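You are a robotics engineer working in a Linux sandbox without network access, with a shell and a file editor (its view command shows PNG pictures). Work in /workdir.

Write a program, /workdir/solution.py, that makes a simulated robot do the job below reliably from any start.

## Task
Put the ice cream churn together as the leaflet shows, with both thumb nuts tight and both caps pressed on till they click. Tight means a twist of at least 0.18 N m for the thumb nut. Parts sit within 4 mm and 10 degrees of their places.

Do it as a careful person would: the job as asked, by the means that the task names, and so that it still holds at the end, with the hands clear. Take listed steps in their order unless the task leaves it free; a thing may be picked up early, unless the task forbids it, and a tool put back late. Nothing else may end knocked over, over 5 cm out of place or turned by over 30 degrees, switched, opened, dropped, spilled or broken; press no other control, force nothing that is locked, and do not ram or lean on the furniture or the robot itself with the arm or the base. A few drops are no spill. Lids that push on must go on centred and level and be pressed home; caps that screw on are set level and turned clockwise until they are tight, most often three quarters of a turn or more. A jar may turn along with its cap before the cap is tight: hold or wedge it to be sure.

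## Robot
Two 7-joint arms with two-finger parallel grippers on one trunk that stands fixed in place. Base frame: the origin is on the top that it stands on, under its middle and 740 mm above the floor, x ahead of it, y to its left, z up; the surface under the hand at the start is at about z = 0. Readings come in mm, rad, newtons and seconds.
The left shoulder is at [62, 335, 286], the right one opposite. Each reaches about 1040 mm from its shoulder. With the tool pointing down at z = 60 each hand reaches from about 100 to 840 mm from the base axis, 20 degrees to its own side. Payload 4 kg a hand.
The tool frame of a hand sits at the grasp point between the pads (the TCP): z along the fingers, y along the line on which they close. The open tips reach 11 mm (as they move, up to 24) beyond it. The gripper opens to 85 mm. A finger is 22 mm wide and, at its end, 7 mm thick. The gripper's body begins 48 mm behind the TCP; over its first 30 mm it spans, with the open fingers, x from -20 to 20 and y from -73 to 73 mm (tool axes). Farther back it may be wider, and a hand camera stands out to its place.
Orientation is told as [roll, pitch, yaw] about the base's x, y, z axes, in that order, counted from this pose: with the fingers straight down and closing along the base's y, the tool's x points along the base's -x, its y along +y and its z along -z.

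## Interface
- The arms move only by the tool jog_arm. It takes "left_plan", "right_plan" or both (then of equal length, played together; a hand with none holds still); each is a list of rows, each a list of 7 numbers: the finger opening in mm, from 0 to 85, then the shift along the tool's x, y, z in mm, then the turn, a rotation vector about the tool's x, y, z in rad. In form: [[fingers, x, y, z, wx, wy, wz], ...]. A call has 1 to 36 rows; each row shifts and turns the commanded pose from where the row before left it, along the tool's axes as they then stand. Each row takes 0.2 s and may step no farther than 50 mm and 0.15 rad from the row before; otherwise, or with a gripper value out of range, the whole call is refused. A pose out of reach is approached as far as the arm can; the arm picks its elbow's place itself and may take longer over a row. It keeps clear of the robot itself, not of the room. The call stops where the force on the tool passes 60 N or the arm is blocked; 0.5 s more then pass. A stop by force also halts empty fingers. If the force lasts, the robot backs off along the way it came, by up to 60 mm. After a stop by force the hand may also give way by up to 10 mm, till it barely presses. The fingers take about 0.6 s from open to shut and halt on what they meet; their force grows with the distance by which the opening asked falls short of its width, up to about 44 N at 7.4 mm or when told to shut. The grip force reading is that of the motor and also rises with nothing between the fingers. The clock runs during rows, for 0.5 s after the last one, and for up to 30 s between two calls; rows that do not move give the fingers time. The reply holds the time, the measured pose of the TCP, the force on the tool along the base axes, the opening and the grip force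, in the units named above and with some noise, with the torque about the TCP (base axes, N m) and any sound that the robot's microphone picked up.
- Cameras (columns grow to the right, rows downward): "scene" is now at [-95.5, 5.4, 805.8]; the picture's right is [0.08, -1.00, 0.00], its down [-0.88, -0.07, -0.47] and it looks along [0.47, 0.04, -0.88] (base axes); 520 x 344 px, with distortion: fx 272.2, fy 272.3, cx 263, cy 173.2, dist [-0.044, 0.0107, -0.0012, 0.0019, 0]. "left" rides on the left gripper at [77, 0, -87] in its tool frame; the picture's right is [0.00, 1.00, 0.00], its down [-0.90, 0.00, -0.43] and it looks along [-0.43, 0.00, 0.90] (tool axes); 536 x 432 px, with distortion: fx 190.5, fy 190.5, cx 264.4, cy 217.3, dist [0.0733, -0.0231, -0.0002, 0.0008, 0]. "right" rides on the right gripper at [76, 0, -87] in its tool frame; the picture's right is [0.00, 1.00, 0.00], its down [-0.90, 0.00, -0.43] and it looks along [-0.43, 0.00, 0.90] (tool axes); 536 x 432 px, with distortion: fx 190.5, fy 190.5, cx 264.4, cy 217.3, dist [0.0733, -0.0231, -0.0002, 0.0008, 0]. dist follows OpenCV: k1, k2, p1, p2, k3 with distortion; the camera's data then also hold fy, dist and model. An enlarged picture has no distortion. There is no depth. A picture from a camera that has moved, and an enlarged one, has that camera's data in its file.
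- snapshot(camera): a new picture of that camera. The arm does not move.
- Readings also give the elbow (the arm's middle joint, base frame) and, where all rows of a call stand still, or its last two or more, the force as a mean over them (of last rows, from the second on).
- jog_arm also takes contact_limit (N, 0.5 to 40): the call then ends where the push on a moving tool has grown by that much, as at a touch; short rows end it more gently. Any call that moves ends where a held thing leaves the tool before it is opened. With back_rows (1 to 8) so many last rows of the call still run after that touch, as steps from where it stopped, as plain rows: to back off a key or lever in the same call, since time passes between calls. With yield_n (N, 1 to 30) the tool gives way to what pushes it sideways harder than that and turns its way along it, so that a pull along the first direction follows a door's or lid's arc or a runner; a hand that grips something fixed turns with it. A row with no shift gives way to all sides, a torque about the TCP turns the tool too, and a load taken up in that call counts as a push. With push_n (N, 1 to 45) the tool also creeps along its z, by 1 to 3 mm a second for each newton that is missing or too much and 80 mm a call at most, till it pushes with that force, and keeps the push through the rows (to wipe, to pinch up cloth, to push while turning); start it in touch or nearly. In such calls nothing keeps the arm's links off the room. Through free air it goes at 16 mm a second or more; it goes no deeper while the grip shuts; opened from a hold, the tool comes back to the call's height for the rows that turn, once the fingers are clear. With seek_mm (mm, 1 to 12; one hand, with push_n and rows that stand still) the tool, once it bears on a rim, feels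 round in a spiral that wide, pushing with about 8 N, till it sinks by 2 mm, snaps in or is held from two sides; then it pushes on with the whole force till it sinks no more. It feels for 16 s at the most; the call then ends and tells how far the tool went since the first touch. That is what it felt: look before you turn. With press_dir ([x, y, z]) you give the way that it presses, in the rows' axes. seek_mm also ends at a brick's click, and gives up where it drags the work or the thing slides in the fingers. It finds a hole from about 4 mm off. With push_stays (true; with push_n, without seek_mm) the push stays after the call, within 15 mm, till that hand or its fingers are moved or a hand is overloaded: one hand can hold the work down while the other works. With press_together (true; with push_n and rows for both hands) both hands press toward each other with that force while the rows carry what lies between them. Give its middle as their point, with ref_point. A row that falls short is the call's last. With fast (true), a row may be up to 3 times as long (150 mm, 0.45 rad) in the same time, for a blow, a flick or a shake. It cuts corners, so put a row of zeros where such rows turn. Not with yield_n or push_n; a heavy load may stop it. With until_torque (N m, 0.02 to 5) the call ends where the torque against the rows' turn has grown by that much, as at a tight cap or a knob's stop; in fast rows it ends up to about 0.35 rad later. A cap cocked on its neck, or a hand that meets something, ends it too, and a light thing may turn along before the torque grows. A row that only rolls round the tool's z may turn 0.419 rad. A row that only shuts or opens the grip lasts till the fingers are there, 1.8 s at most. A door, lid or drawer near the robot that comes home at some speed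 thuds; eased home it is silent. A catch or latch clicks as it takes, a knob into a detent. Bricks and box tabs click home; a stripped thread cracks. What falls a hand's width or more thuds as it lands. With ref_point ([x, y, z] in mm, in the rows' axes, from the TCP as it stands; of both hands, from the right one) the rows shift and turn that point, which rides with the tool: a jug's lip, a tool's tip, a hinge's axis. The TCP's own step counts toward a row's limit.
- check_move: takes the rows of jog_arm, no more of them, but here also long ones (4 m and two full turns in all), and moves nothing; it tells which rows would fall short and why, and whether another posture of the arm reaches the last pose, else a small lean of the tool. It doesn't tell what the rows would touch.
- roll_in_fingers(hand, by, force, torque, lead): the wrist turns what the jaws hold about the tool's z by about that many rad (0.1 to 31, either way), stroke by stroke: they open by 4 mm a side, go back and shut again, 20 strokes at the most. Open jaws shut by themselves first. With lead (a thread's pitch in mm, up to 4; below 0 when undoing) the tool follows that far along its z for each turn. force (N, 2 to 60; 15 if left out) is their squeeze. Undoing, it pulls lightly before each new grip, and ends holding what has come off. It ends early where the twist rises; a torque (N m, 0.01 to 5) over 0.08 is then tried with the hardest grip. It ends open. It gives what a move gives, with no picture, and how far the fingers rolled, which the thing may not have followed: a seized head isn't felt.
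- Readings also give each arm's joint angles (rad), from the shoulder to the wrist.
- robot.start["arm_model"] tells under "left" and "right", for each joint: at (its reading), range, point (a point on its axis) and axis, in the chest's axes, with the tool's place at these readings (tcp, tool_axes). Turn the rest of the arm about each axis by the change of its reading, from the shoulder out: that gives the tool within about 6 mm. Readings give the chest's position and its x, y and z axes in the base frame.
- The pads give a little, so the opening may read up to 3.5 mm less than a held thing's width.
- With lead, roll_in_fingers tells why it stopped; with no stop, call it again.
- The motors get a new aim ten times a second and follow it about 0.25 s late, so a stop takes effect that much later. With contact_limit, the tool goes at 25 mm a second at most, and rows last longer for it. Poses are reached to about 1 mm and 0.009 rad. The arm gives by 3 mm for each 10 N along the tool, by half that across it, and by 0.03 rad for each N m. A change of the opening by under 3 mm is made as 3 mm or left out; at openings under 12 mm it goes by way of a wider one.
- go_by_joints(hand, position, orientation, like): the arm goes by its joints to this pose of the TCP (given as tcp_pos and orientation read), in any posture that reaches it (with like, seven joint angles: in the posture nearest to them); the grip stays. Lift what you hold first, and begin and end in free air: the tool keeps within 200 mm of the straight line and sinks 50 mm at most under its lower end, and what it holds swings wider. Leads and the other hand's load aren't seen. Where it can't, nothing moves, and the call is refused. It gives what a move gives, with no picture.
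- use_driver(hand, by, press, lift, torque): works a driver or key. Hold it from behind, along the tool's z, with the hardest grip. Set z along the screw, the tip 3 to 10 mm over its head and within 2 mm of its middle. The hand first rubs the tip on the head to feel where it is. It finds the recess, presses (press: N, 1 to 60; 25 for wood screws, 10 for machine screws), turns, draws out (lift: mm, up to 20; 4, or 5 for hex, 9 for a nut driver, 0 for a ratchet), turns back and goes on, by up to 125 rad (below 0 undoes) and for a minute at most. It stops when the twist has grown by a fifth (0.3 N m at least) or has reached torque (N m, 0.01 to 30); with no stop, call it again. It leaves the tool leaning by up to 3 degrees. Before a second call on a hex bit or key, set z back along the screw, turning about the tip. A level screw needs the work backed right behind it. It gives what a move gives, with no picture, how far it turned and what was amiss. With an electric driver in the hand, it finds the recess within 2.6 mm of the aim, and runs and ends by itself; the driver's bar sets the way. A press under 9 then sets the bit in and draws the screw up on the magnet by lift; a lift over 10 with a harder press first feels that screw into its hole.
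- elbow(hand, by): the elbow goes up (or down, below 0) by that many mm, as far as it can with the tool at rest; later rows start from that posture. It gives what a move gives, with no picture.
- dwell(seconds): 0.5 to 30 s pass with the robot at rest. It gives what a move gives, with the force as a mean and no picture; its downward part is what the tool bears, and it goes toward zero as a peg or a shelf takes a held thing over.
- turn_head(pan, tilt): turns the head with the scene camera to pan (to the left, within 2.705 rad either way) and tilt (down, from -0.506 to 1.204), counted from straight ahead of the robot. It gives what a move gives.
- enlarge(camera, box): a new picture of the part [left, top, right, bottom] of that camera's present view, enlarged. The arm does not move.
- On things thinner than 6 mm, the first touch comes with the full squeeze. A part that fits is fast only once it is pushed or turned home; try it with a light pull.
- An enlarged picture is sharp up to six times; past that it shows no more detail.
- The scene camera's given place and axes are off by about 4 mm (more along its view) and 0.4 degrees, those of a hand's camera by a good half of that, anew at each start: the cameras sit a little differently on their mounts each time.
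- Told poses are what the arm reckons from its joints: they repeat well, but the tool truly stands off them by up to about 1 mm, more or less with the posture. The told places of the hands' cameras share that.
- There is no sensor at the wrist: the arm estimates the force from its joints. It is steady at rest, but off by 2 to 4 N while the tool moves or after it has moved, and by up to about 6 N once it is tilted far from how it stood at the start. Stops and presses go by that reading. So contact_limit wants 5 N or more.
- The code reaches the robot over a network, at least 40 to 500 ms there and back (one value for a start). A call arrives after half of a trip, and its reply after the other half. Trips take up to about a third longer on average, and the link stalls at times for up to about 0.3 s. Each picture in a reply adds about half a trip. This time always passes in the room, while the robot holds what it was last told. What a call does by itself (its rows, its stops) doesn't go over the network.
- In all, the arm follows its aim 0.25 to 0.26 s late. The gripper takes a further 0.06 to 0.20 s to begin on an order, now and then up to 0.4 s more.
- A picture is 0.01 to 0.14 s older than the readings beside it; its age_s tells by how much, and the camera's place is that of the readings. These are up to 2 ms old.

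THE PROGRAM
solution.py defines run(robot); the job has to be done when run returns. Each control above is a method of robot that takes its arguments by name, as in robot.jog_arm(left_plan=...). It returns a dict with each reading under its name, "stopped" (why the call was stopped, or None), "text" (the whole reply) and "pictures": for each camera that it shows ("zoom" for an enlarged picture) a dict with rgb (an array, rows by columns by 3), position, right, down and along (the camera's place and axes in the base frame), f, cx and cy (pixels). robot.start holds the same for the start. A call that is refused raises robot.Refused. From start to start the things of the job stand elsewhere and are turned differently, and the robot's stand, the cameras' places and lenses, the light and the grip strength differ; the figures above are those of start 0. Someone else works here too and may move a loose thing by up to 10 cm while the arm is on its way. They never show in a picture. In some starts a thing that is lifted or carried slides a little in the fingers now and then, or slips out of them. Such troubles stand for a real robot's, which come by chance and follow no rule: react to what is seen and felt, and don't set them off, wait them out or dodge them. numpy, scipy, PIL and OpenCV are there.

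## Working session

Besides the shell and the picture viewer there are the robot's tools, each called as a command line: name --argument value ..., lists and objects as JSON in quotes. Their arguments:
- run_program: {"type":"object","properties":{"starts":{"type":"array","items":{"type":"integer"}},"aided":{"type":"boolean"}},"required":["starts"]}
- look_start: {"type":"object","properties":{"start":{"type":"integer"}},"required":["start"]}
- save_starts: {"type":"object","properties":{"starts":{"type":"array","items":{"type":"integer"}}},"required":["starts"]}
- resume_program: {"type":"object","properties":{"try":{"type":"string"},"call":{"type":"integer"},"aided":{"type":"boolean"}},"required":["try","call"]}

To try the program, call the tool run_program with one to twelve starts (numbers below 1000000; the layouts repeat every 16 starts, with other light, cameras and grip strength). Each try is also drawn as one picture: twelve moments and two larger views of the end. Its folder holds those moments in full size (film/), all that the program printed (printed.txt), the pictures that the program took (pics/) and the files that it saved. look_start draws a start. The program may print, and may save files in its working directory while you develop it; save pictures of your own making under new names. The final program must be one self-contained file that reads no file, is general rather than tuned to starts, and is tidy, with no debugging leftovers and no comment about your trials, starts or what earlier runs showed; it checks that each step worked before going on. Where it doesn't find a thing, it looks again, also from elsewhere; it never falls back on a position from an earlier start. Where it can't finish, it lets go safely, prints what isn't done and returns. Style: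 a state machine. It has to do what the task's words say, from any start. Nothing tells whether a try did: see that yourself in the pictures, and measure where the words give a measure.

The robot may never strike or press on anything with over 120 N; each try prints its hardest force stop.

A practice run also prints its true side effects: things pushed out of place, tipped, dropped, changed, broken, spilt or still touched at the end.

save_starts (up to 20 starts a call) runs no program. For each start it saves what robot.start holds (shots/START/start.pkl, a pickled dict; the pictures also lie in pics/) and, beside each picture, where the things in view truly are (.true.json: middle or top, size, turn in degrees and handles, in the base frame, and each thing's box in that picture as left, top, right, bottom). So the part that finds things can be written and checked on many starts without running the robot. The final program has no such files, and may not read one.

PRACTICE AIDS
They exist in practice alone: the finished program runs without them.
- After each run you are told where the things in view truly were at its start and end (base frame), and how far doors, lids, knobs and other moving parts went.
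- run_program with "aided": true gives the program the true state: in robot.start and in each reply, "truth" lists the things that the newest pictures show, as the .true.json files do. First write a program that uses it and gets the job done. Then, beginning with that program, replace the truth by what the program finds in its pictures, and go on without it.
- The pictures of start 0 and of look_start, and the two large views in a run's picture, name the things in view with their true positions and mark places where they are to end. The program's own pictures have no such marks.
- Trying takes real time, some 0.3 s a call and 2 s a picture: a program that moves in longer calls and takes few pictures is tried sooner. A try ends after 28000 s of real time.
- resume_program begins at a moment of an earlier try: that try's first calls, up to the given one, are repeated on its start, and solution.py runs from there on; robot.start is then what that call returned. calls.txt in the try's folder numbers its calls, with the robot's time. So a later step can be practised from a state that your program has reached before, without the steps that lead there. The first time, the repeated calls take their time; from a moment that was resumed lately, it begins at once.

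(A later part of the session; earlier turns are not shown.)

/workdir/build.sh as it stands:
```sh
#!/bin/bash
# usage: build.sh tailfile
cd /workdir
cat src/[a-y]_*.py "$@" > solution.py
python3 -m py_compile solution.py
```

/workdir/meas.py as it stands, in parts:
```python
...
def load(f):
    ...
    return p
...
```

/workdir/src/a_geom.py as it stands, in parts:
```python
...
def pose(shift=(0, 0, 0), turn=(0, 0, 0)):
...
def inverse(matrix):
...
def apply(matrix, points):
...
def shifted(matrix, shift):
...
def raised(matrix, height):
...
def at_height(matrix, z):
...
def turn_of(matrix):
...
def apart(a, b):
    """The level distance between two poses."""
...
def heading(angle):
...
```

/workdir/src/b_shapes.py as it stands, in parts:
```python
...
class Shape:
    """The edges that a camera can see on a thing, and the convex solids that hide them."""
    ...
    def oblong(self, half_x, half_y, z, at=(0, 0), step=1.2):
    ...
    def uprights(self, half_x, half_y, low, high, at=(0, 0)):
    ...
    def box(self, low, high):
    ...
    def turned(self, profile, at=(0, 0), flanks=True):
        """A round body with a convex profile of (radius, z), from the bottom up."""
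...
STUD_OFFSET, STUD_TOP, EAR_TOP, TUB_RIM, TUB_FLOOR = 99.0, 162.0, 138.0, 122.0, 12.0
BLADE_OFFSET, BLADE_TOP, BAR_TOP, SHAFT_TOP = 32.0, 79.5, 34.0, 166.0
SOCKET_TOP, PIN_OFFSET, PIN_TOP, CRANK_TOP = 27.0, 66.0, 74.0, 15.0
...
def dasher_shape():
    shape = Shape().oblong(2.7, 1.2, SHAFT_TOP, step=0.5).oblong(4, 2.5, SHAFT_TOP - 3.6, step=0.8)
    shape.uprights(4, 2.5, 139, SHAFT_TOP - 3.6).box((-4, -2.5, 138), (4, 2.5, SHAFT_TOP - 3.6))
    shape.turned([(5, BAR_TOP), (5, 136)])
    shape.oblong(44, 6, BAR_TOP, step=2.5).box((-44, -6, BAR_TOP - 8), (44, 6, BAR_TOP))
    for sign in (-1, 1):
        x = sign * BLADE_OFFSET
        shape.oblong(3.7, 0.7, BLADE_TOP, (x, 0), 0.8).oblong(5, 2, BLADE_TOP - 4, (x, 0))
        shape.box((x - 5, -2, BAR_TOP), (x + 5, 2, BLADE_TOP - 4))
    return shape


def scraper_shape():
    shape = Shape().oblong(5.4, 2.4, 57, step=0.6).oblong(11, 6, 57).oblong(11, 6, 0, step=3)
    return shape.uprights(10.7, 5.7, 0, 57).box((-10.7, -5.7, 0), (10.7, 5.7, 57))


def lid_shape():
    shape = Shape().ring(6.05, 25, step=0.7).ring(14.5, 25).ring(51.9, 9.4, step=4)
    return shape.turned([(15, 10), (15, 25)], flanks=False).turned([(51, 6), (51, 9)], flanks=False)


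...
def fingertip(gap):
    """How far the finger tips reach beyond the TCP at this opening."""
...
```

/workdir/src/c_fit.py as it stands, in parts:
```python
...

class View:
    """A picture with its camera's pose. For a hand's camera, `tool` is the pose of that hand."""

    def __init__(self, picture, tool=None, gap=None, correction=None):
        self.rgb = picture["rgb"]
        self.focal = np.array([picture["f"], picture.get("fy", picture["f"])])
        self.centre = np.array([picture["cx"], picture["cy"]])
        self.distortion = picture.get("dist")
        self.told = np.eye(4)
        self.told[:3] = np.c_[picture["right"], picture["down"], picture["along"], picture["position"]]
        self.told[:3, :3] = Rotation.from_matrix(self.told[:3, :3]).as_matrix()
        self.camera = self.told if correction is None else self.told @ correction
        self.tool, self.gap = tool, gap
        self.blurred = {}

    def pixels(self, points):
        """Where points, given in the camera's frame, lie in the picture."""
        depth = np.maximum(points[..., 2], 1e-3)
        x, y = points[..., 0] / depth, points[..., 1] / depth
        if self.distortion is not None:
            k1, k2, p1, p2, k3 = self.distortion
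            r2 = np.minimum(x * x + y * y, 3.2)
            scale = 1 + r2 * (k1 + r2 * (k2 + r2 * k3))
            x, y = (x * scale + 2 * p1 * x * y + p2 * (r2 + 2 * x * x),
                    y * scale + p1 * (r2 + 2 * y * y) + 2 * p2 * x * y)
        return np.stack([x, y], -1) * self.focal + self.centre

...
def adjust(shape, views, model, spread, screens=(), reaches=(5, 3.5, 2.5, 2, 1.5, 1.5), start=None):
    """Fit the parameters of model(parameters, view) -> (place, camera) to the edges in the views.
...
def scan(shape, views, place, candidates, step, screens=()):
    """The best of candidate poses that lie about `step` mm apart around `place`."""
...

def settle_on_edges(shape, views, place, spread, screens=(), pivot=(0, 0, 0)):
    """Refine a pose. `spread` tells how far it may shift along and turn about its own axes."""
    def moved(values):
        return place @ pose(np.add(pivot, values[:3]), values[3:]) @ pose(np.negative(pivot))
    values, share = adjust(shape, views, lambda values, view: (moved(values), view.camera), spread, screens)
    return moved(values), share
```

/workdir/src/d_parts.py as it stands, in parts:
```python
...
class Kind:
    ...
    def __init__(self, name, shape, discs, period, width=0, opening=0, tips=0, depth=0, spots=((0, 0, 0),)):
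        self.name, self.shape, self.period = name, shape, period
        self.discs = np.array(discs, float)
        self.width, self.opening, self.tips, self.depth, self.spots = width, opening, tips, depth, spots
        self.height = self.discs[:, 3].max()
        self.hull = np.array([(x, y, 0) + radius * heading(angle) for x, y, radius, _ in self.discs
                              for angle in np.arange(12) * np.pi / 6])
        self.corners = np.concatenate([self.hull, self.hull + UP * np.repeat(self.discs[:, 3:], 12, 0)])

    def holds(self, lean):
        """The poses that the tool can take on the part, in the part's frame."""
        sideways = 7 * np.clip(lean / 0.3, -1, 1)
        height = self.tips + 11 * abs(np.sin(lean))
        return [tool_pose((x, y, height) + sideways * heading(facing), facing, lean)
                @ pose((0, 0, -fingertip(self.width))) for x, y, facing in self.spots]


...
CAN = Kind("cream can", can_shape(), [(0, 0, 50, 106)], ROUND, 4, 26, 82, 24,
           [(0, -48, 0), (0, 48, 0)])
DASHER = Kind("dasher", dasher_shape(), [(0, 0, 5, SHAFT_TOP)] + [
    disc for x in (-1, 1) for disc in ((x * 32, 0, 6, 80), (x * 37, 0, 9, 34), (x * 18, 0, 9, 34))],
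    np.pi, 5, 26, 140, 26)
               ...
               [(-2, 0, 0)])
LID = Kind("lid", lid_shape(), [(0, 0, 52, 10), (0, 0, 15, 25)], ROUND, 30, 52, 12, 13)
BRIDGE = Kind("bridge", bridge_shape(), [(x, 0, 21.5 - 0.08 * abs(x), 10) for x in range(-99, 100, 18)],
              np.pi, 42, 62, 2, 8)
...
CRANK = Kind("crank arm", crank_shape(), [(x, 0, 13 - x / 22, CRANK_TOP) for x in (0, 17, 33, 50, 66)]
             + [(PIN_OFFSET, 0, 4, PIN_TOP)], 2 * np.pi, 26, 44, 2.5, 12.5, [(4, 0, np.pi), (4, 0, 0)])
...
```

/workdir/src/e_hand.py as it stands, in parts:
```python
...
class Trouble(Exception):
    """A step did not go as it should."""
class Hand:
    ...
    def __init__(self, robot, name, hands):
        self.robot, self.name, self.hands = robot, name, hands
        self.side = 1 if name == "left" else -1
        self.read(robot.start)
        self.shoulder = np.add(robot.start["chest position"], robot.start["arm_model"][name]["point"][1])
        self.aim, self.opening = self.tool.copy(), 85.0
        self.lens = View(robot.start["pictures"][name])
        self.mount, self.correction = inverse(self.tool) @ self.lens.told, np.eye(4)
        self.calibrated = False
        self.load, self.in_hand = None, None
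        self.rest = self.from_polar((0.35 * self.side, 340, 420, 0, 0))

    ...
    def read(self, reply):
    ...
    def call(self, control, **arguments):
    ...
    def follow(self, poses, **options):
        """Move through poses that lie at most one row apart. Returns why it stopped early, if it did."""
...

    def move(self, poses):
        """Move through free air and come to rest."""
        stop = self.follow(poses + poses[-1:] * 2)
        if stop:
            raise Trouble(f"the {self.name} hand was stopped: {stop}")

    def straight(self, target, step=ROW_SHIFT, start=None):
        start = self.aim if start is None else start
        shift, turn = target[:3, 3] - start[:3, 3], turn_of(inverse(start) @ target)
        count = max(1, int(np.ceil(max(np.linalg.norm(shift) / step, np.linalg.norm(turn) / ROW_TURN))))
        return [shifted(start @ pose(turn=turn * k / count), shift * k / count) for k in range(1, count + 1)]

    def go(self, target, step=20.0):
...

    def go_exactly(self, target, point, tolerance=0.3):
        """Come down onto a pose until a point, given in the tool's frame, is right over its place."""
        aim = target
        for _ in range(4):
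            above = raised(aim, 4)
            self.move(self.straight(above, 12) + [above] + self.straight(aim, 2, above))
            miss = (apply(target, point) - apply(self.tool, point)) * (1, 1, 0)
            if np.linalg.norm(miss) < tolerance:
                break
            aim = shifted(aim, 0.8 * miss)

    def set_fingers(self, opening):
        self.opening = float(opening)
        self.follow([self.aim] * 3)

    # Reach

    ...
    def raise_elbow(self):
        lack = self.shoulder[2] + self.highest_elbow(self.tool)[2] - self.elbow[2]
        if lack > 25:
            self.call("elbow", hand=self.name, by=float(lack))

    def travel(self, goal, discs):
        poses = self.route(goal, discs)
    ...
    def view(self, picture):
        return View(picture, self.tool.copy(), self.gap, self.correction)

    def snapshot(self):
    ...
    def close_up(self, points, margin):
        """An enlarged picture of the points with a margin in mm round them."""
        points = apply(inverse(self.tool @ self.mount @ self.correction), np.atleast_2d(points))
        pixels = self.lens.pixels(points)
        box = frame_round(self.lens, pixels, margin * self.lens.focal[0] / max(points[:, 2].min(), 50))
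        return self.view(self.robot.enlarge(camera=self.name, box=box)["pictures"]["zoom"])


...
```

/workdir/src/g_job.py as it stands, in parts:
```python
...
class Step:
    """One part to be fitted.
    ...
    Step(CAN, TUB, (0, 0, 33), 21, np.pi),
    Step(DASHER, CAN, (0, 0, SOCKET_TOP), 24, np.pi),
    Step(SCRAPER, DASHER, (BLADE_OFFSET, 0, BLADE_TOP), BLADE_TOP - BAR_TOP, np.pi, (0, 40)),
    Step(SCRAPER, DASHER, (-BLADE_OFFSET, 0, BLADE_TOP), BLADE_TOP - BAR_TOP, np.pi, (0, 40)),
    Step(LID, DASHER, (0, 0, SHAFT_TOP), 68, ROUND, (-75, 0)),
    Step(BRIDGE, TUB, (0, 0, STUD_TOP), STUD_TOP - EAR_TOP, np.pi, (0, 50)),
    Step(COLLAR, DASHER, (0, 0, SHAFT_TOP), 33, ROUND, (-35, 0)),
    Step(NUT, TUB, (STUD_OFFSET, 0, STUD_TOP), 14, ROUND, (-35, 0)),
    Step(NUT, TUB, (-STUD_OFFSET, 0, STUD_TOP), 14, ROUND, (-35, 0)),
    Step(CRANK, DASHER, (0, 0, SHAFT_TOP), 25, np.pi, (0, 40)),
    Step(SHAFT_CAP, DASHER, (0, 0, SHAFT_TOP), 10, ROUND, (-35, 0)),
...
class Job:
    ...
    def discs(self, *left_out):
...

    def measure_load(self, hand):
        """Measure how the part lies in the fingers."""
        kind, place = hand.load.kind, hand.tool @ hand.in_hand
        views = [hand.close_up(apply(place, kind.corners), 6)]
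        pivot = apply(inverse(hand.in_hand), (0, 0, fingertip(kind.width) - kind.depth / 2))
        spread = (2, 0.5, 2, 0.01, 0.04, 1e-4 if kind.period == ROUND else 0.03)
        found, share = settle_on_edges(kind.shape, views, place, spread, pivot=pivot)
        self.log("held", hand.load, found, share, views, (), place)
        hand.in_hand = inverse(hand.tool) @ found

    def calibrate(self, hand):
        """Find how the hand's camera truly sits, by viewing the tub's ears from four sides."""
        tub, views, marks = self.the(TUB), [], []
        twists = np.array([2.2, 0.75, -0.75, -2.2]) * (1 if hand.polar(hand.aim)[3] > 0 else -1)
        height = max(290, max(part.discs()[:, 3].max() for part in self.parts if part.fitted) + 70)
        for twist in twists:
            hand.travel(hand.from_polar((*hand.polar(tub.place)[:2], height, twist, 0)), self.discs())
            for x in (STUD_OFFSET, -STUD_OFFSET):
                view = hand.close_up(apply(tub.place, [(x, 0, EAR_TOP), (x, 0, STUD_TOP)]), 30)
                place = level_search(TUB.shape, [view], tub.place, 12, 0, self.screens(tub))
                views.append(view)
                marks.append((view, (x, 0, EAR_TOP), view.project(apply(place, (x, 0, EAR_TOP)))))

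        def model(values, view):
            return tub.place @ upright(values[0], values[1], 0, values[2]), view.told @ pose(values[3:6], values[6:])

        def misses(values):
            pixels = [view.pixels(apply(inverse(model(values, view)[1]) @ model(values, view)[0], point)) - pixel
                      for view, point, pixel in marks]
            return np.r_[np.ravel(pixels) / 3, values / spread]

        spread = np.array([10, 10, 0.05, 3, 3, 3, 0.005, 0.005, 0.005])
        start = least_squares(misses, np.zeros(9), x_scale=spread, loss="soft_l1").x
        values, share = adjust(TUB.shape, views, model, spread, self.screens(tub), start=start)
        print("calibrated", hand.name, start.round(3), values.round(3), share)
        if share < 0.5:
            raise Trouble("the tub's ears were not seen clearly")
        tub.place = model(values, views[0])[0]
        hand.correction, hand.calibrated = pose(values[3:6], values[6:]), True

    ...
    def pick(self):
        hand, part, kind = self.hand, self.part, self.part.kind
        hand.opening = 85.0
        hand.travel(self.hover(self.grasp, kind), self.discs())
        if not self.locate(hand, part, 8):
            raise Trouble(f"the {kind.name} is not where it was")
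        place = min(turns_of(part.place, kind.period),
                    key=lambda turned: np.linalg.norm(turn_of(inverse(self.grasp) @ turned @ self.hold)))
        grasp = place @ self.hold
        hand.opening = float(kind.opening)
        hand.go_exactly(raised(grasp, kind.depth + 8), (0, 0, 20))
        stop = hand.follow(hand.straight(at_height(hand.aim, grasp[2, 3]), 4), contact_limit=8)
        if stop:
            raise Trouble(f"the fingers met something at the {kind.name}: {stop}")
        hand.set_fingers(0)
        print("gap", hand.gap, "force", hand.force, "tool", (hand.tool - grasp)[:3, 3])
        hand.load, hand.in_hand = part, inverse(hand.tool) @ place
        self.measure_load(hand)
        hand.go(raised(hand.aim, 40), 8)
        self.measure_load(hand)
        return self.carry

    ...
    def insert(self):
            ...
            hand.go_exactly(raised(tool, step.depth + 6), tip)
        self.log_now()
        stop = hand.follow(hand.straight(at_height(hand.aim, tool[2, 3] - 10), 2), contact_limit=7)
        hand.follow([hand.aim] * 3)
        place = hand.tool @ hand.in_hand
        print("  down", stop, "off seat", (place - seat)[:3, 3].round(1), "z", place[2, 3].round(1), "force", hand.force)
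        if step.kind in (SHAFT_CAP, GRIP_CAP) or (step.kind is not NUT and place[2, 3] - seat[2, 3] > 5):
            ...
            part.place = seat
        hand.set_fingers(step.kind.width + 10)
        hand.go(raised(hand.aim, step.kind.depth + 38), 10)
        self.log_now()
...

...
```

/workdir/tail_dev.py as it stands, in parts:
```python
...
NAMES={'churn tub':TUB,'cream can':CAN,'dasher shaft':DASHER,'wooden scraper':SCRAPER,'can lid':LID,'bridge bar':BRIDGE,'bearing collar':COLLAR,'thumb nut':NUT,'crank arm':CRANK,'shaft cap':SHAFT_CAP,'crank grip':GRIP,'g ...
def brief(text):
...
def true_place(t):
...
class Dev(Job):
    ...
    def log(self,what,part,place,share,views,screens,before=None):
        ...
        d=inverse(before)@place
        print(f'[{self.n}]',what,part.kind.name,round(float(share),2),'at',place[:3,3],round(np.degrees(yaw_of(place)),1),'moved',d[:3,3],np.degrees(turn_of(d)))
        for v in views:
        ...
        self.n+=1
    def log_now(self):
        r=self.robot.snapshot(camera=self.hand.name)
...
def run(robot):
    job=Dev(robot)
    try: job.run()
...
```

View /workdir/pics/a.png

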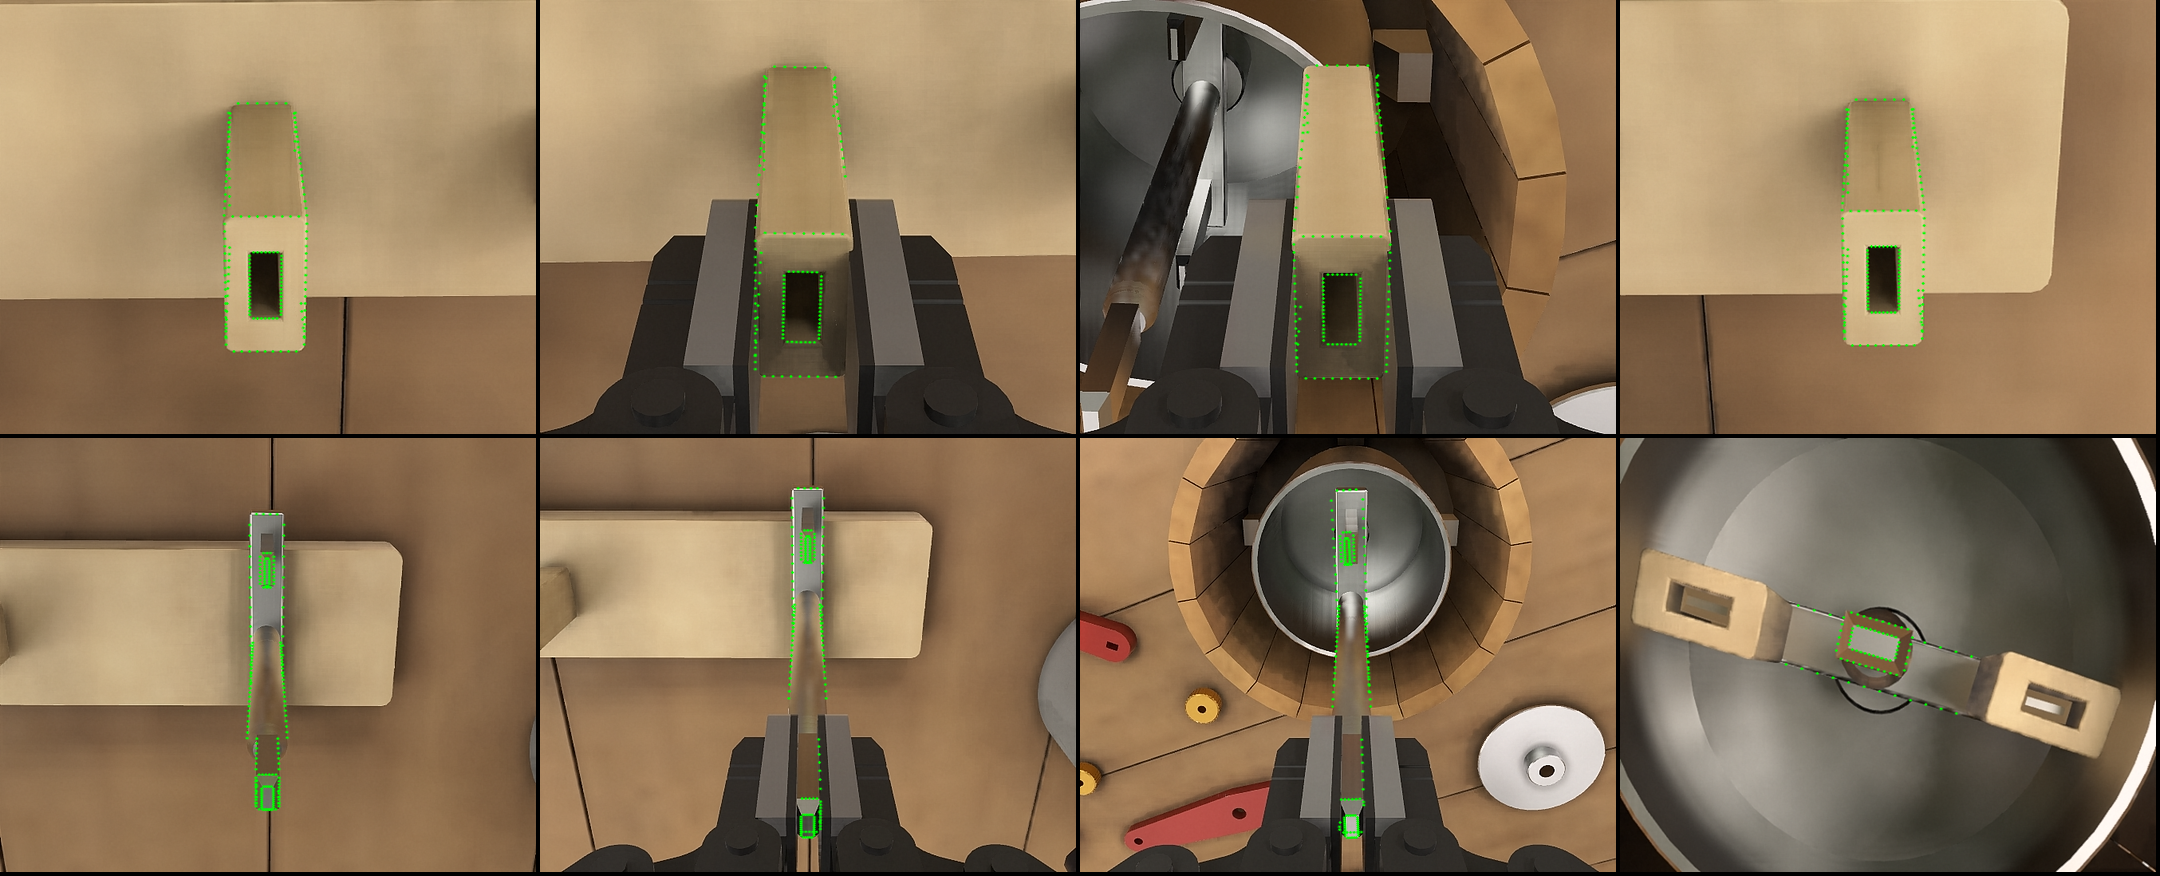

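```bash
cd /workdir && python3 - <<'EOF'
def sub(f,a,b,n=1):
    s=open(f).read()
    assert a in s,(f,a)
    open(f,'w').write(s.replace(a,b) if n==0 else s.replace(a,b,n))
open('ed.py','w').write('''def sub(f,a,b,n=1):
    f='/workdir/'+f
    s=open(f).read()
    assert a in s,(f,a)
    open(f,'w').write(s.replace(a,b) if n==0 else s.replace(a,b,n))
def between(f,a,b,new):
    f='/workdir/'+f
    s=open(f).read(); i=s.index(a); j=s.index(b,i+1) if b else len(s)
    open(f,'w').write(s[:i]+new+s[j:])
''')
from ed import *
f='src/b_shapes.py'
sub(f,'32.0, 79.5, 34.0, 166.0','32.0, 80.0, 34.0, 166.0')
sub(f,'SHAFT_TOP - 3.6','SHAFT_TOP - 3.1',0)
sub(f,'shape.oblong(3.7, 0.7,','shape.oblong(3.9, 0.7,')
between(f,'def scraper_shape','def lid_shape','''def scraper_shape():
    shape = Shape().oblong(5.4, 2.35, 57, step=0.8).oblong(11, 5.9, 57).oblong(11, 5.5, 0.3, step=0.5)
    return shape.uprights(10.3, 5.95, 0, 57).box((-10.5, -5.4, 0), (10.5, 5.4, 57))


''')
sub(f,'shape.turned([(15, 10), (15, 25)], flanks=False)','shape.turned([(15, 11), (15, 25)], flanks=False)')
f='src/c_fit.py'
between(f,'class View','    def pixels','''class View:
    """A picture with its camera's pose. For a hand's camera, `tool` is the pose of that hand."""

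    def __init__(self, picture, tool=None, gap=None, mount=None):
        self.rgb = picture["rgb"]
        self.focal = np.array([picture["f"], picture.get("fy", picture["f"])])
        self.centre = np.array([picture["cx"], picture["cy"]])
        self.distortion = picture.get("dist")
        if tool is None:
            axes = np.c_[picture["right"], picture["down"], picture["along"]]
            self.camera = pose(picture["position"], Rotation.from_matrix(axes).as_rotvec())
        else:
            self.camera = tool @ mount
        self.tool, self.gap = tool, gap
        self.blurred = {}

''')
between(f,'def settle_on_edges',None,'''def nudged(place, values, pivot):
    """A pose shifted along and turned about the axes of the frame `pivot`."""
    return pivot @ pose(values[:3], values[3:]) @ inverse(pivot) @ place


def settle_on_edges(shape, views, place, spread, screens=(), pivot=None):
    """Refine a pose. `spread` tells how far it may shift along and turn about the pivot's axes."""
    pivot = place if pivot is None else pivot
    values, share = adjust(shape, views, lambda values, view: (nudged(place, values, pivot), view.camera),
                           spread, screens)
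    return nudged(place, values, pivot), share


def slide_search(shape, view, place, pivot):
    """Search for a shape that may have slid and swung between pads that close along the pivot's y."""
    for extent, step, swing, turn in ((10, 1.25, 0.4, 0.04), (2, 0.5, 0.12, 0.015)):
        turns = [nudged(place, (0, 0, 0, 0, pitch, 0), pivot) for pitch in spaced(swing, turn)]
        candidates = np.array([shifted(turned, pivot[:3, :3] @ (x, 0, z)) for turned in turns
                               for x in spaced(extent, step) for z in spaced(extent, step)])
        place = scan(shape, [view], place, candidates, step)
    return place


''')
f='src/d_parts.py'
between(f,'        self.hull = np.array','    def holds','''        rims = np.array([(x, y, top) + radius * heading(angle) for x, y, radius, top in self.discs
                         for angle in np.arange(12) * np.pi / 6])
        self.hull = np.concatenate([rims, self.discs[:, :3]]) * (1, 1, 0)
        self.corners = np.concatenate([self.hull, rims])

''')
sub(f,'ROUND, 30, 52, 12, 13)','ROUND, 30, 50, 13.5, 11.5)')
f='src/e_hand.py'
sub(f,'''        self.mount, self.correction = inverse(self.tool) @ self.lens.told, np.eye(4)
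        self.calibrated = False
''','''        self.mount, self.calibrated = inverse(self.tool) @ self.lens.camera, False
''')
sub(f,'View(picture, self.tool.copy(), self.gap, self.correction)','View(picture, self.tool.copy(), self.gap, self.mount)')
sub(f,'self.tool @ self.mount @ self.correction','self.tool @ self.mount')
between(f,'    def move(self','    def straight','''    def move(self, poses):
        """Move through free air and come to rest."""
        stop = self.follow(poses + poses[-1:] * 2)
        if stop:
            raise Trouble(f"the {self.name} hand was stopped: {stop}")
        lag = inverse(self.tool) @ self.aim
        if np.linalg.norm(lag[:3, 3]) > 1.8 or np.linalg.norm(turn_of(lag)) > 0.015:
            self.aim = self.tool.copy()

''')
between(f,'    def go_exactly','    def set_fingers','''    def go_exactly(self, target, point, tolerance=0.3):
        """Come down onto a pose until a point, given in the tool's frame, is right at its place."""
        aim = target
        for attempt in range(4):
            above = raised(aim, 4)
            self.move(self.straight(above, 12) + [above] + self.straight(aim, 2, above))
            miss = apply(target, point) - apply(self.tool, point)
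            if np.linalg.norm(miss[:2]) < tolerance * (1 + 0.3 * attempt) and abs(miss[2]) < 1:
                break
            aim = shifted(self.aim, 0.8 * miss)

    def lower(self, z, step, limit):
        """Go straight down until the tool is at a height or touches something. Returns why it stopped."""
        return self.follow(self.straight(raised(self.aim, z - self.tool[2, 3]), step), contact_limit=limit)

''')
sub(f,'''            self.call("elbow", hand=self.name, by=float(lack))
''','''            self.call("elbow", hand=self.name, by=float(lack))
            self.move([self.aim])
''')
f='src/g_job.py'
between(f,'    def measure_load','    def calibrate','''    def measure_load(self, hand):
        """Measure how the part lies in the fingers."""
        kind, place = hand.load.kind, hand.tool @ hand.in_hand
        view = hand.close_up(apply(place, kind.corners), 8)
        pivot = hand.tool @ pose((0, 0, fingertip(kind.width) - kind.depth / 2))
        spread = (1, 0.3, 1, 0.004, 0.03, 0.02 if kind in (BRIDGE, CRANK) else 0.003)
        found, share = settle_on_edges(kind.shape, [view], place, spread, pivot=pivot)
        slid = slide_search(kind.shape, view, place, pivot)
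        slid, slid_share = settle_on_edges(kind.shape, [view], slid, spread, pivot=pivot)
        if slid_share > share + 0.04:
            print("  SLID", share, slid_share)
            found, share = slid, slid_share
        self.log("held", hand.load, found, share, [view], (), place)
        hand.in_hand = inverse(hand.tool) @ found

''')
sub(f,'view.told @ pose(values[3:6], values[6:])','view.camera @ pose(values[3:6], values[6:])')
sub(f,'hand.correction, hand.calibrated = pose(values[3:6], values[6:]), True','hand.mount, hand.calibrated = hand.mount @ pose(values[3:6], values[6:]), True')
sub(f,'hand.opening = 85.0','hand.opening = float(kind.opening)')
sub(f,'''        hand.opening = float(kind.opening)
        hand.go_exactly(raised(grasp, kind.depth + 8), (0, 0, 20))
        stop = hand.follow(hand.straight(at_height(hand.aim, grasp[2, 3]), 4), contact_limit=8)
''','''        hand.go_exactly(raised(grasp, kind.depth + 8), (0, 0, 20), 0.5)
        stop = hand.lower(grasp[2, 3], 4, 7)
''')
sub(f,'''        self.measure_load(hand)
        hand.go(raised(hand.aim, 40), 8)
        self.measure_load(hand)
''','''        self.measure_load(hand)
        hand.go(raised(hand.aim, 40), 8)
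''')
sub(f,'''        self.log_now()
        stop = hand.follow(hand.straight(at_height(hand.aim, tool[2, 3] - 10), 2), contact_limit=7)
''','''        before = hand.in_hand
        self.measure_load(hand)
        if np.linalg.norm((hand.in_hand - before)[:3, 3]) > 0.5:
            tool = seat @ inverse(hand.in_hand)
            hand.go_exactly(at_height(tool, hand.aim[2, 3]), hand.in_hand[:3, 3])
        stop = hand.lower(tool[2, 3] - 10, 2, 7)
''')
sub(f,'print("  down", stop,','print("  down", stop and stop[:17],')
sub(f,'Step(DASHER, CAN, (0, 0, SOCKET_TOP), 24,','Step(DASHER, CAN, (0, 0, SOCKET_TOP), 23,')
sub(f,'(0, 0, SHAFT_TOP), 68,','(0, 0, SHAFT_TOP), 71,')
sub(f,'(0, 0, SHAFT_TOP), 33,','(0, 0, SHAFT_TOP), 34,')
sub(f,'(0, 0, SHAFT_TOP), 25,','(0, 0, SHAFT_TOP), 26,')
sub(f,'''        hand.set_fingers(step.kind.width + 10)
''','''        self.log_now()
        hand.set_fingers(step.kind.width + 10)
''')
f='tail_dev.py'
between(f,'    def log_now','def run','''    def truth_of(self,part,place):
        name=[k for k,v in NAMES.items() if v is part.kind][0]
        ts=[t for t in self.robot.truth if t['name']==name]
        if not ts: return ''
        t=min(ts,key=lambda t:apart(true_place(t),place))
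        c=apply(place,(31.5 if part.kind is CRANK else 0,0,t['size'][2]/2))
        return f"| true-mine {np.round(t['centre']-c,1)} yaw {t['yaw']} tilt {t['tilt']} z {t['foot_top_z']}"
    def log_now(self):
        self.robot.snapshot(camera=self.hand.name)
        p=self.hand.tool@self.hand.in_hand if self.hand.load else self.part.place
        print('    now',self.part.kind.name,p[:3,3],self.truth_of(self.part,p),'call',self.robot.calls)
class Proxy:
    def __init__(self,robot):
        self.robot,self.start,self.Refused,self.calls=robot,robot.start,robot.Refused,0
        self.truth=robot.start.get('truth',[])
    def __getattr__(self,name):
        def f(**k):
            self.calls+=1
            r=getattr(self.robot,name)(**k)
            if r.get('pictures') and 'truth' in r: self.truth=r['truth']
            b=brief(r['text'])
            if name in ('jog_arm','elbow','go_by_joints') and b and 'changed by as much' not in b: print('    *',self.calls,b[:300])
            return r
        return f
''')
sub(f,'job=Dev(robot)','job=Dev(Proxy(robot))')
sub(f,"'moved',d[:3,3],np.degrees(turn_of(d)))","'moved',d[:3,3].round(1),np.degrees(turn_of(d)).round(1),self.truth_of(part,place))")
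sub(f,"'at',place[:3,3],","'at',place[:3,3].round(1),")
EOF
./build.sh tail_dev.py
```

```text
(no output)
```

run_program --starts '[0,4,1,9]' --aided true

```text
start 0: the program crashed; ended at 328 s after 173 calls; force stops 1, the hardest at 66 N; side effects: ic bridge is still touched; picture: runs/016_start0/film.png
truly, at the start (base frame, mm): churn tub middle [414.0, 6.0, 81.0], turned 114.0 degrees; cream can middle [286.0, -184.0, 53.0], turned -147.0 degrees; dasher shaft middle [81.0, -152.0, 83.0], turned 45.0 degrees; can lid middle [192.0, 115.0, 13.0], turned 179.0 degrees; wooden scraper middle [198.0, -269.0, 51.0], turned 45.0 degrees; wooden scraper middle [156.0, -226.0, 51.0], turned 45.0 degrees; bridge bar middle [400.0, 272.0, 5.0], turned 43.0 degrees; bearing collar middle [672.0, 369.0, 4.0], turned 103.0 degrees; crank arm middle [570.0, 159.0, 37.0], turned 3.0 degrees; crank grip middle [535.0, 365.0, 25.0], turned -71.0 degrees; thumb nut middle [462.0, 181.0, 8.0], turned 91.0 degrees; thumb nut middle [533.0, 291.0, 8.0], turned 151.0 degrees; shaft cap middle [617.0, 82.0, 9.0], turned -31.0 degrees; grip cap middle [688.0, 149.0, 8.0], turned -170.0 degrees; leaflet middle [353.0, 497.0, 133.0], turned 42.0 degrees
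truly, at the end (base frame, mm): churn tub middle [414.0, 6.0, 81.0], turned 114.0 degrees; cream can middle [413.0, 5.0, 65.0], turned -94.0 degrees; dasher shaft middle [413.0, 5.0, 99.0], turned 114.0 degrees; can lid middle [414.0, 5.0, 124.0], turned -154.0 degrees; wooden scraper middle [400.0, 34.0, 79.0], turned -66.0 degrees; wooden scraper middle [426.0, -24.0, 78.0], turned -66.0 degrees; bridge bar middle [414.0, 2.0, 186.0], turned -66.0 degrees; bearing collar middle [672.0, 369.0, 4.0], turned 103.0 degrees; crank arm middle [570.0, 159.0, 37.0], turned 3.0 degrees; crank grip middle [535.0, 365.0, 25.0], turned -71.0 degrees; thumb nut middle [462.0, 181.0, 8.0], turned 91.0 degrees; thumb nut middle [533.0, 291.0, 8.0], turned 151.0 degrees; shaft cap middle [617.0, 82.0, 9.0], turned -31.0 degrees; grip cap middle [688.0, 149.0, 8.0], turned -170.0 degrees
.0]
  SLID 0.6825646 0.7630994
[23] held lid 0.76 at [425.3 -69.9 199.5] 99.5 moved [-1.1  0.1 -1.1] [-0.1  0.1 -0. ] | true-mine [-0.3  0.9  1. ] yaw -156.0 tilt 1 z [200.0, 227.0]
[24] held lid 0.81 at [413.    4.8 190.1] 99.5 moved [-0.1 -0.  -0.1] [-0.1  0.  -0. ] | true-mine [0.  1.2 1.4] yaw -156.0 tilt 1 z [191.0, 218.0]
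  down stopped in row 7  off seat [ 0.   0.1 -0.3] z 111.2 force [ 0.2 -1.7  1. ]
    now lid [413.13   4.98 111.24] | true-mine [-0.1  1.   1.3] yaw -156.0 tilt 2 z [111.0, 140.0] call 153
    now lid [413.13   4.98 111.24] | true-mine [-0.1  1.   0.3] yaw -156.0 tilt 0 z [111.0, 136.0] call 156
[25] locate bridge 0.98 at [400.4 272.   -0.1] 43.3 moved [ 0.3 -0.3 -0.1] [-0.  -0.   0.3] | true-mine [-0.4  0.   0.1] yaw 43.0 tilt 0 z [0.0, 10.0]
gap 42.0 force [-1.3 -0.3  1.8] tool [ 0.36 -0.49 -0.07]
[26] held bridge 0.92 at [400.7 271.5  -0.4] 43.3 moved [-0.2 -0.5 -0.4] [ 0. -0.  0.] | true-mine [0.3 0.5 0.4] yaw 43.0 tilt 0 z [0.0, 10.0]
[27] locate tub 0.9 at [413.3   5.5  -0. ] 114.5 moved [ 0.3  0.6 -0. ] [-0.   0.   0.3] | true-mine [0.7 0.5 0. ] yaw 114.0 tilt 0 z [0.0, 162.0]
[28] held bridge 0.9 at [368.3 -15.3 182.1] -65.7 moved [ 0.  -0.  -0.1] [-0.  -0.2  0. ] | true-mine [-0.3  0.3  0.9] yaw -66.0 tilt 0 z [183.0, 193.0]
    * 173 stops so far: 1, the hardest at 66 N | stopped in row 2 (left hand): the force on the tool passed its limit at 66 N (the readings are from after the stop); the commanded pose is now the measured one
Traceback (most recent call last):
  File "solution.py", line 1176, in run
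    try: job.run()
         ~~~~~~~^^
  File "solution.py", line 884, in run
    state = state()
  File "solution.py", line 1078, in insert
    hand.go_exactly(over, tip)
    ~~~~~~~~~~~~~~~^^^^^^^^^^^
  File "solution.py", line 670, in go_exactly
    self.move(self.straight(above, 12) + [above] + self.straight(aim, 2, above))
    ~~~~~~~~~^^^^^^^^^^^^^^^^^^^^^^^^^^^^^^^^^^^^^^^^^^^^^^^^^^^^^^^^^^^^^^^^^^^
  File "solution.py", line 651, in move
    raise Trouble(f"the {self.name} hand was stopped: {stop}")
<run_path>.Trouble: the left hand was stopped: stopped in row 2 (left hand): the force on the tool passed its limit at 66 N (the readings are from after the stop); the commanded pose is now the measured one

start 4: the program crashed; ended at 338 s after 173 calls; force stops 0; side effects: ic dasher is still touched; ic bridge is still touched; picture: runs/016_start4/film.png
truly, at the start (base frame, mm): churn tub middle [364.0, 60.0, 81.0], turned 45.0 degrees; cream can middle [203.0, -97.0, 53.0], turned -141.0 degrees; dasher shaft middle [81.0, -152.0, 83.0], turned 45.0 degrees; can lid middle [445.0, -107.0, 13.0], turned 143.0 degrees; wooden scraper middle [198.0, -269.0, 51.0], turned 45.0 degrees; wooden scraper middle [156.0, -226.0, 51.0], turned 45.0 degrees; bridge bar middle [606.0, 444.0, 5.0], turned -126.0 degrees; bearing collar middle [253.0, 230.0, 4.0], turned -171.0 degrees; crank arm middle [222.0, 115.0, 37.0], turned -134.0 degrees; crank grip middle [458.0, 346.0, 25.0], turned 159.0 degrees; thumb nut middle [513.0, 223.0, 8.0], turned 30.0 degrees; thumb nut middle [578.0, 110.0, 8.0], turned -67.0 degrees; shaft cap middle [426.0, 208.0, 9.0], turned -115.0 degrees; grip cap middle [741.0, 287.0, 8.0], turned 52.0 degrees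; leaflet middle [376.0, 472.0, 133.0], turned 44.0 degrees
truly, at the end (base frame, mm): churn tub middle [364.0, 60.0, 81.0], turned 45.0 degrees; cream can middle [362.0, 61.0, 66.0], turned -152.0 degrees; dasher shaft middle [361.0, 62.0, 101.0], turned -134.0 degrees; can lid middle [361.0, 62.0, 124.0], turned 166.0 degrees; bridge bar middle [366.0, 58.0, 163.0], turned -131.0 degrees; bearing collar middle [253.0, 230.0, 4.0], turned -171.0 degrees; crank arm middle [222.0, 115.0, 37.0], turned -134.0 degrees; crank grip middle [458.0, 346.0, 25.0], turned 159.0 degrees; thumb nut middle [513.0, 223.0, 8.0], turned 30.0 degrees; thumb nut middle [578.0, 110.0, 8.0], turned -67.0 degrees; shaft cap middle [426.0, 208.0, 9.0], turned -115.0 degrees; leaflet middle [376.0, 472.0, 133.0], turned 44.0 degrees
0 tilt 0 z [0.0, 25.0]
[22] locate dasher 0.74 at [363.4  60.3  16.7] 45.4 moved [-1.8  0.3  0. ] [0.  0.  1.7] | true-mine [ 0.6  0.7 -0.7] yaw -135.0 tilt 0 z [16.0, 183.0]
[23] held lid 0.73 at [313.3 116.1 205.5] -46.5 moved [-0.   0.   0.2] [ 0.1  0.4 -0. ] | true-mine [-0.3 -0.1  0. ] yaw 164.0 tilt 1 z [204.0, 233.0]
[24] held lid 0.75 at [363.6  60.3 190.7] -44.8 moved [0.1 0.  0. ] [ 0.  -0.2 -0. ] | true-mine [-0.5  0.7 -0.2] yaw 166.0 tilt 1 z [190.0, 217.0]
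  down stopped in row 5  off seat [ 1.1 -0.9  0.8] z 112.6 force [-0.2 -0.2  2.8]
    now lid [363.38  60.28 112.56] | true-mine [ 0.6 -0.3 -0.1] yaw 166.0 tilt 2 z [110.0, 140.0] call 157
    now lid [363.38  60.28 112.56] | true-mine [ 0.6 -0.3 -1.1] yaw 166.0 tilt 0 z [111.0, 136.0] call 160
[25] locate bridge 0.98 at [606.6 444.6  -0. ] -126.1 moved [-0.8  0.1 -0. ] [ 0.   0.  -0.1] | true-mine [-0.6 -0.6  0. ] yaw -126.0 tilt 0 z [0.0, 10.0]
gap 42.0 force [-0.6  2.1  0.8] tool [-0.48 -0.02 -0.4 ]
[26] held bridge 0.96 at [606.2 444.5  -0.2] 54.0 moved [-0.3  0.3 -0.1] [-0.   0.2  0.1] | true-mine [-0.2  0.4  0.2] yaw -126.0 tilt 0 z [0.0, 10.0]
[27] locate tub 0.73 at [364.8  60.2   0. ] 44.7 moved [ 0.4 -0.4 -0. ] [-0.  -0.   0.1] | true-mine [-0.8 -0.2 -0. ] yaw 45.0 tilt 0 z [0.0, 162.0]
[28] held bridge 0.9 at [399.9  24.  181.5] 44.6 moved [-0.2 -0.  -0.4] [ 0.  -0.3 -0. ] | true-mine [0.1 0.  0.5] yaw -135.0 tilt 1 z [182.0, 193.0]
    * 173 stopped in row 6 (left hand): the held thing left the tool; the commanded pose is now the measured one
Traceback (most recent call last):
  File "solution.py", line 1176, in run
    try: job.run()
         ~~~~~~~^^
  File "solution.py", line 884, in run
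    state = state()
  File "solution.py", line 1078, in insert
    hand.go_exactly(over, tip)
    ~~~~~~~~~~~~~~~^^^^^^^^^^^
  File "solution.py", line 670, in go_exactly
    self.move(self.straight(above, 12) + [above] + self.straight(aim, 2, above))
    ~~~~~~~~~^^^^^^^^^^^^^^^^^^^^^^^^^^^^^^^^^^^^^^^^^^^^^^^^^^^^^^^^^^^^^^^^^^^
  File "solution.py", line 651, in move
    raise Trouble(f"the {self.name} hand was stopped: {stop}")
<run_path>.Trouble: the left hand was stopped: stopped in row 6 (left hand): the held thing left the tool; the commanded pose is now the measured one

start 1: the program crashed; ended at 355 s after 171 calls; force stops 0; side effects: none; picture: runs/016_start1/film.png
truly, at the start (base frame, mm): churn tub middle [359.0, 17.0, 81.0], turned -59.0 degrees; cream can middle [151.0, -57.0, 53.0], turned -47.0 degrees; dasher shaft middle [81.0, -152.0, 83.0], turned 45.0 degrees; can lid middle [285.0, -215.0, 13.0], turned 150.0 degrees; wooden scraper middle [198.0, -269.0, 51.0], turned 45.0 degrees; wooden scraper middle [156.0, -226.0, 51.0], turned 45.0 degrees; bridge bar middle [539.0, 269.0, 5.0], turned 114.0 degrees; bearing collar middle [696.0, 220.0, 4.0], turned -133.0 degrees; crank arm middle [192.0, 222.0, 37.0], turned 162.0 degrees; crank grip middle [658.0, 115.0, 25.0], turned -177.0 degrees; thumb nut middle [288.0, 204.0, 8.0], turned 49.0 degrees; thumb nut middle [625.0, 323.0, 8.0], turned -27.0 degrees; shaft cap middle [682.0, 284.0, 9.0], turned 6.0 degrees; grip cap middle [488.0, 167.0, 8.0], turned 49.0 degrees; leaflet middle [390.0, 488.0, 133.0], turned 48.0 degrees
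truly, at the end (base frame, mm): churn tub middle [359.0, 17.0, 81.0], turned -59.0 degrees; cream can middle [360.0, 18.0, 65.0], turned 1.0 degrees; dasher shaft middle [360.0, 18.0, 99.0], turned 121.0 degrees; can lid middle [361.0, 17.0, 124.0], turned -180.0 degrees; bridge bar middle [360.0, 16.0, 143.0], turned 122.0 degrees; bearing collar middle [377.0, 73.0, 25.0], turned -35.0 degrees; crank arm middle [192.0, 222.0, 37.0], turned 162.0 degrees; crank grip middle [658.0, 115.0, 25.0], turned -177.0 degrees; thumb nut middle [288.0, 204.0, 8.0], turned 49.0 degrees; thumb nut middle [625.0, 323.0, 8.0], turned -27.0 degrees; shaft cap middle [682.0, 284.0, 9.0], turned 6.0 degrees; grip cap middle [488.0, 167.0, 8.0], turned 49.0 degrees
ate bridge 0.97 at [539.3 269.4  -0.1] 114.3 moved [ 0.3 -0.5 -0.1] [0.  0.  0.3] | true-mine [-0.3 -0.4  0.1] yaw 114.0 tilt 0 z [0.0, 10.0]
gap 42.0 force [0.  0.3 2.5] tool [0.19 0.17 0.42]
[26] held bridge 0.91 at [539.6 269.8  -0.1] -65.6 moved [-0.2  0.4 -0.1] [-0.  -0.1  0.1] | true-mine [-0.6 -0.8  0.1] yaw 114.0 tilt 0 z [0.0, 10.0]
[27] locate tub 0.9 at [359.6  17.3  -0. ] -58.6 moved [ 0.1 -0.2 -0. ] [ 0.  -0.  -0.1] | true-mine [-0.6 -0.3  0. ] yaw -59.0 tilt 0 z [0.0, 162.0]
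[28] held bridge 0.88 at [317.7  -8.8 182.8] -58.6 moved [-0.1  0.1 -0.1] [-0.  -0.2 -0. ] | true-mine [-0.7 -0.2  0.2] yaw 121.0 tilt 0 z [183.0, 194.0]
[29] held bridge 0.87 at [359.7  16.9 169.6] -58.3 moved [ 0.1  0.  -0.2] [-0.   0.1 -0. ] | true-mine [-0.7  0.1  0.4] yaw 122.0 tilt 0 z [170.0, 180.0]
  down stopped in row 19 off seat [ 0.7 -0.7 -0.2] z 137.8 force [-1.   1.7 -1. ]
    now bridge [359.58  17.27 137.8 ] | true-mine [ 0.4 -1.3  0.2] yaw 122.0 tilt 0 z [138.0, 149.0] call 159
    now bridge [359.58  17.27 137.8 ] | true-mine [ 0.4 -1.3  0.2] yaw 122.0 tilt 0 z [138.0, 148.0] call 162
[30] locate collar 0.89 at [695.7 220.5  -0. ] -133.0 moved [-0.2 -0.6 -0. ] [-0.  0.  0.] | true-mine [ 0.3 -0.5  0. ] yaw -133.0 tilt 0 z [0.0, 8.0]
gap 25.6 force [-0.6  1.5  0.6] tool [-0.38 -0.04  0.15]
[31] held collar 0.7 at [695.3 220.7  -0.8] -58.0 moved [-0.3 -0.2 -0.7] [ 0.  0. -0.] | true-mine [-0.3 -0.7  0.8] yaw -133.0 tilt 0 z [0.0, 8.0]
    * 171 heard: thud | stopped in row 20 (left hand): the held thing left the tool; the commanded pose is now the measured one
Traceback (most recent call last):
  File "solution.py", line 1176, in run
    try: job.run()
         ~~~~~~~^^
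  File "solution.py", line 884, in run
    state = state()
  File "solution.py", line 1062, in carry
    hand.travel(raised(over @ pose((*step.peek, 0)), 12), self.discs())
    ~~~~~~~~~~~^^^^^^^^^^^^^^^^^^^^^^^^^^^^^^^^^^^^^^^^^^^^^^^^^^^^^^^^
  File "solution.py", line 809, in travel
    self.move(poses)
    ~~~~~~~~~^^^^^^^
  File "solution.py", line 651, in move
    raise Trouble(f"the {self.name} hand was stopped: {stop}")
<run_path>.Trouble: the left hand was stopped: stopped in row 20 (left hand): the held thing left the tool; the commanded pose is now the measured one

start 9: the program crashed; ended at 47 s after 24 calls; force stops 0; side effects: none; picture: runs/016_start9/film.png
truly, at the start (base frame, mm): churn tub middle [446.0, 58.0, 81.0], turned -42.0 degrees; cream can middle [226.0, -7.0, 53.0], turned 173.0 degrees; dasher shaft middle [117.0, -117.0, 83.0], turned 45.0 degrees; can lid middle [369.0, -164.0, 13.0], turned -67.0 degrees; wooden scraper middle [233.0, -233.0, 51.0], turned 45.0 degrees; wooden scraper middle [191.0, -191.0, 51.0], turned 45.0 degrees; bridge bar middle [652.0, 358.0, 5.0], turned -105.0 degrees; bearing collar middle [629.0, 57.0, 4.0], turned 74.0 degrees; crank arm middle [602.0, 143.0, 37.0], turned -27.0 degrees; crank grip middle [509.0, 263.0, 25.0], turned -31.0 degrees; thumb nut middle [249.0, 178.0, 8.0], turned 7.0 degrees; thumb nut middle [725.0, 184.0, 8.0], turned 97.0 degrees; shaft cap middle [474.0, 309.0, 9.0], turned -134.0 degrees; grip cap middle [670.0, 84.0, 8.0], turned 26.0 degrees; leaflet middle [340.0, 488.0, 133.0], turned 40.0 degrees
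truly, at the end (base frame, mm): churn tub middle [446.0, 58.0, 81.0], turned -42.0 degrees; cream can middle [226.0, -7.0, 53.0], turned 173.0 degrees; dasher shaft middle [117.0, -117.0, 83.0], turned 45.0 degrees; can lid middle [369.0, -164.0, 13.0], turned -67.0 degrees; wooden scraper middle [233.0, -233.0, 51.0], turned 45.0 degrees; wooden scraper middle [191.0, -191.0, 51.0], turned 45.0 degrees; bridge bar middle [652.0, 358.0, 5.0], turned -105.0 degrees; bearing collar middle [629.0, 57.0, 4.0], turned 74.0 degrees; crank arm middle [602.0, 143.0, 37.0], turned -27.0 degrees; crank grip middle [509.0, 263.0, 25.0], turned -31.0 degrees; thumb nut middle [249.0, 178.0, 8.0], turned 7.0 degrees; thumb nut middle [725.0, 184.0, 8.0], turned 97.0 degrees; shaft cap middle [474.0, 309.0, 9.0], turned -134.0 degrees; grip cap middle [670.0, 84.0, 8.0], turned 26.0 degrees
    * 5 left hand out of reach, approached as far as the arm can: row 1
    * 10 left hand out of reach, approached as far as the arm can: row 1
    * 15 left hand out of reach, approached as far as the arm can: row 1
    * 20 left hand out of reach, approached as far as the arm can: row 1
calibrated left [-0.54 -0.35  0.01 -2.17 -0.3  -0.47  0.   -0.   -0.  ] [-0.58 -0.29  0.01 -2.6   0.18 -0.55  0.    0.    0.  ] 0.8845014
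    * 24 left hand out of reach, approached as far as the arm can: row 4 (row 4: joint 1 at its end (1 is at the shoulder); short by 29.0 mm and 0.122 rad)
Traceback (most recent call last):
  File "solution.py", line 1176, in run
    try: job.run()
         ~~~~~~~^^
  File "solution.py", line 884, in run
    state = state()
  File "solution.py", line 1035, in pick
    hand.travel(self.hover(self.grasp, kind), self.discs())
    ~~~~~~~~~~~^^^^^^^^^^^^^^^^^^^^^^^^^^^^^^^^^^^^^^^^^^^^
  File "solution.py", line 809, in travel
    self.move(poses)
    ~~~~~~~~~^^^^^^^
  File "solution.py", line 651, in move
    raise Trouble(f"the {self.name} hand was stopped: {stop}")
<run_path>.Trouble: the left hand was stopped: out of reach
```

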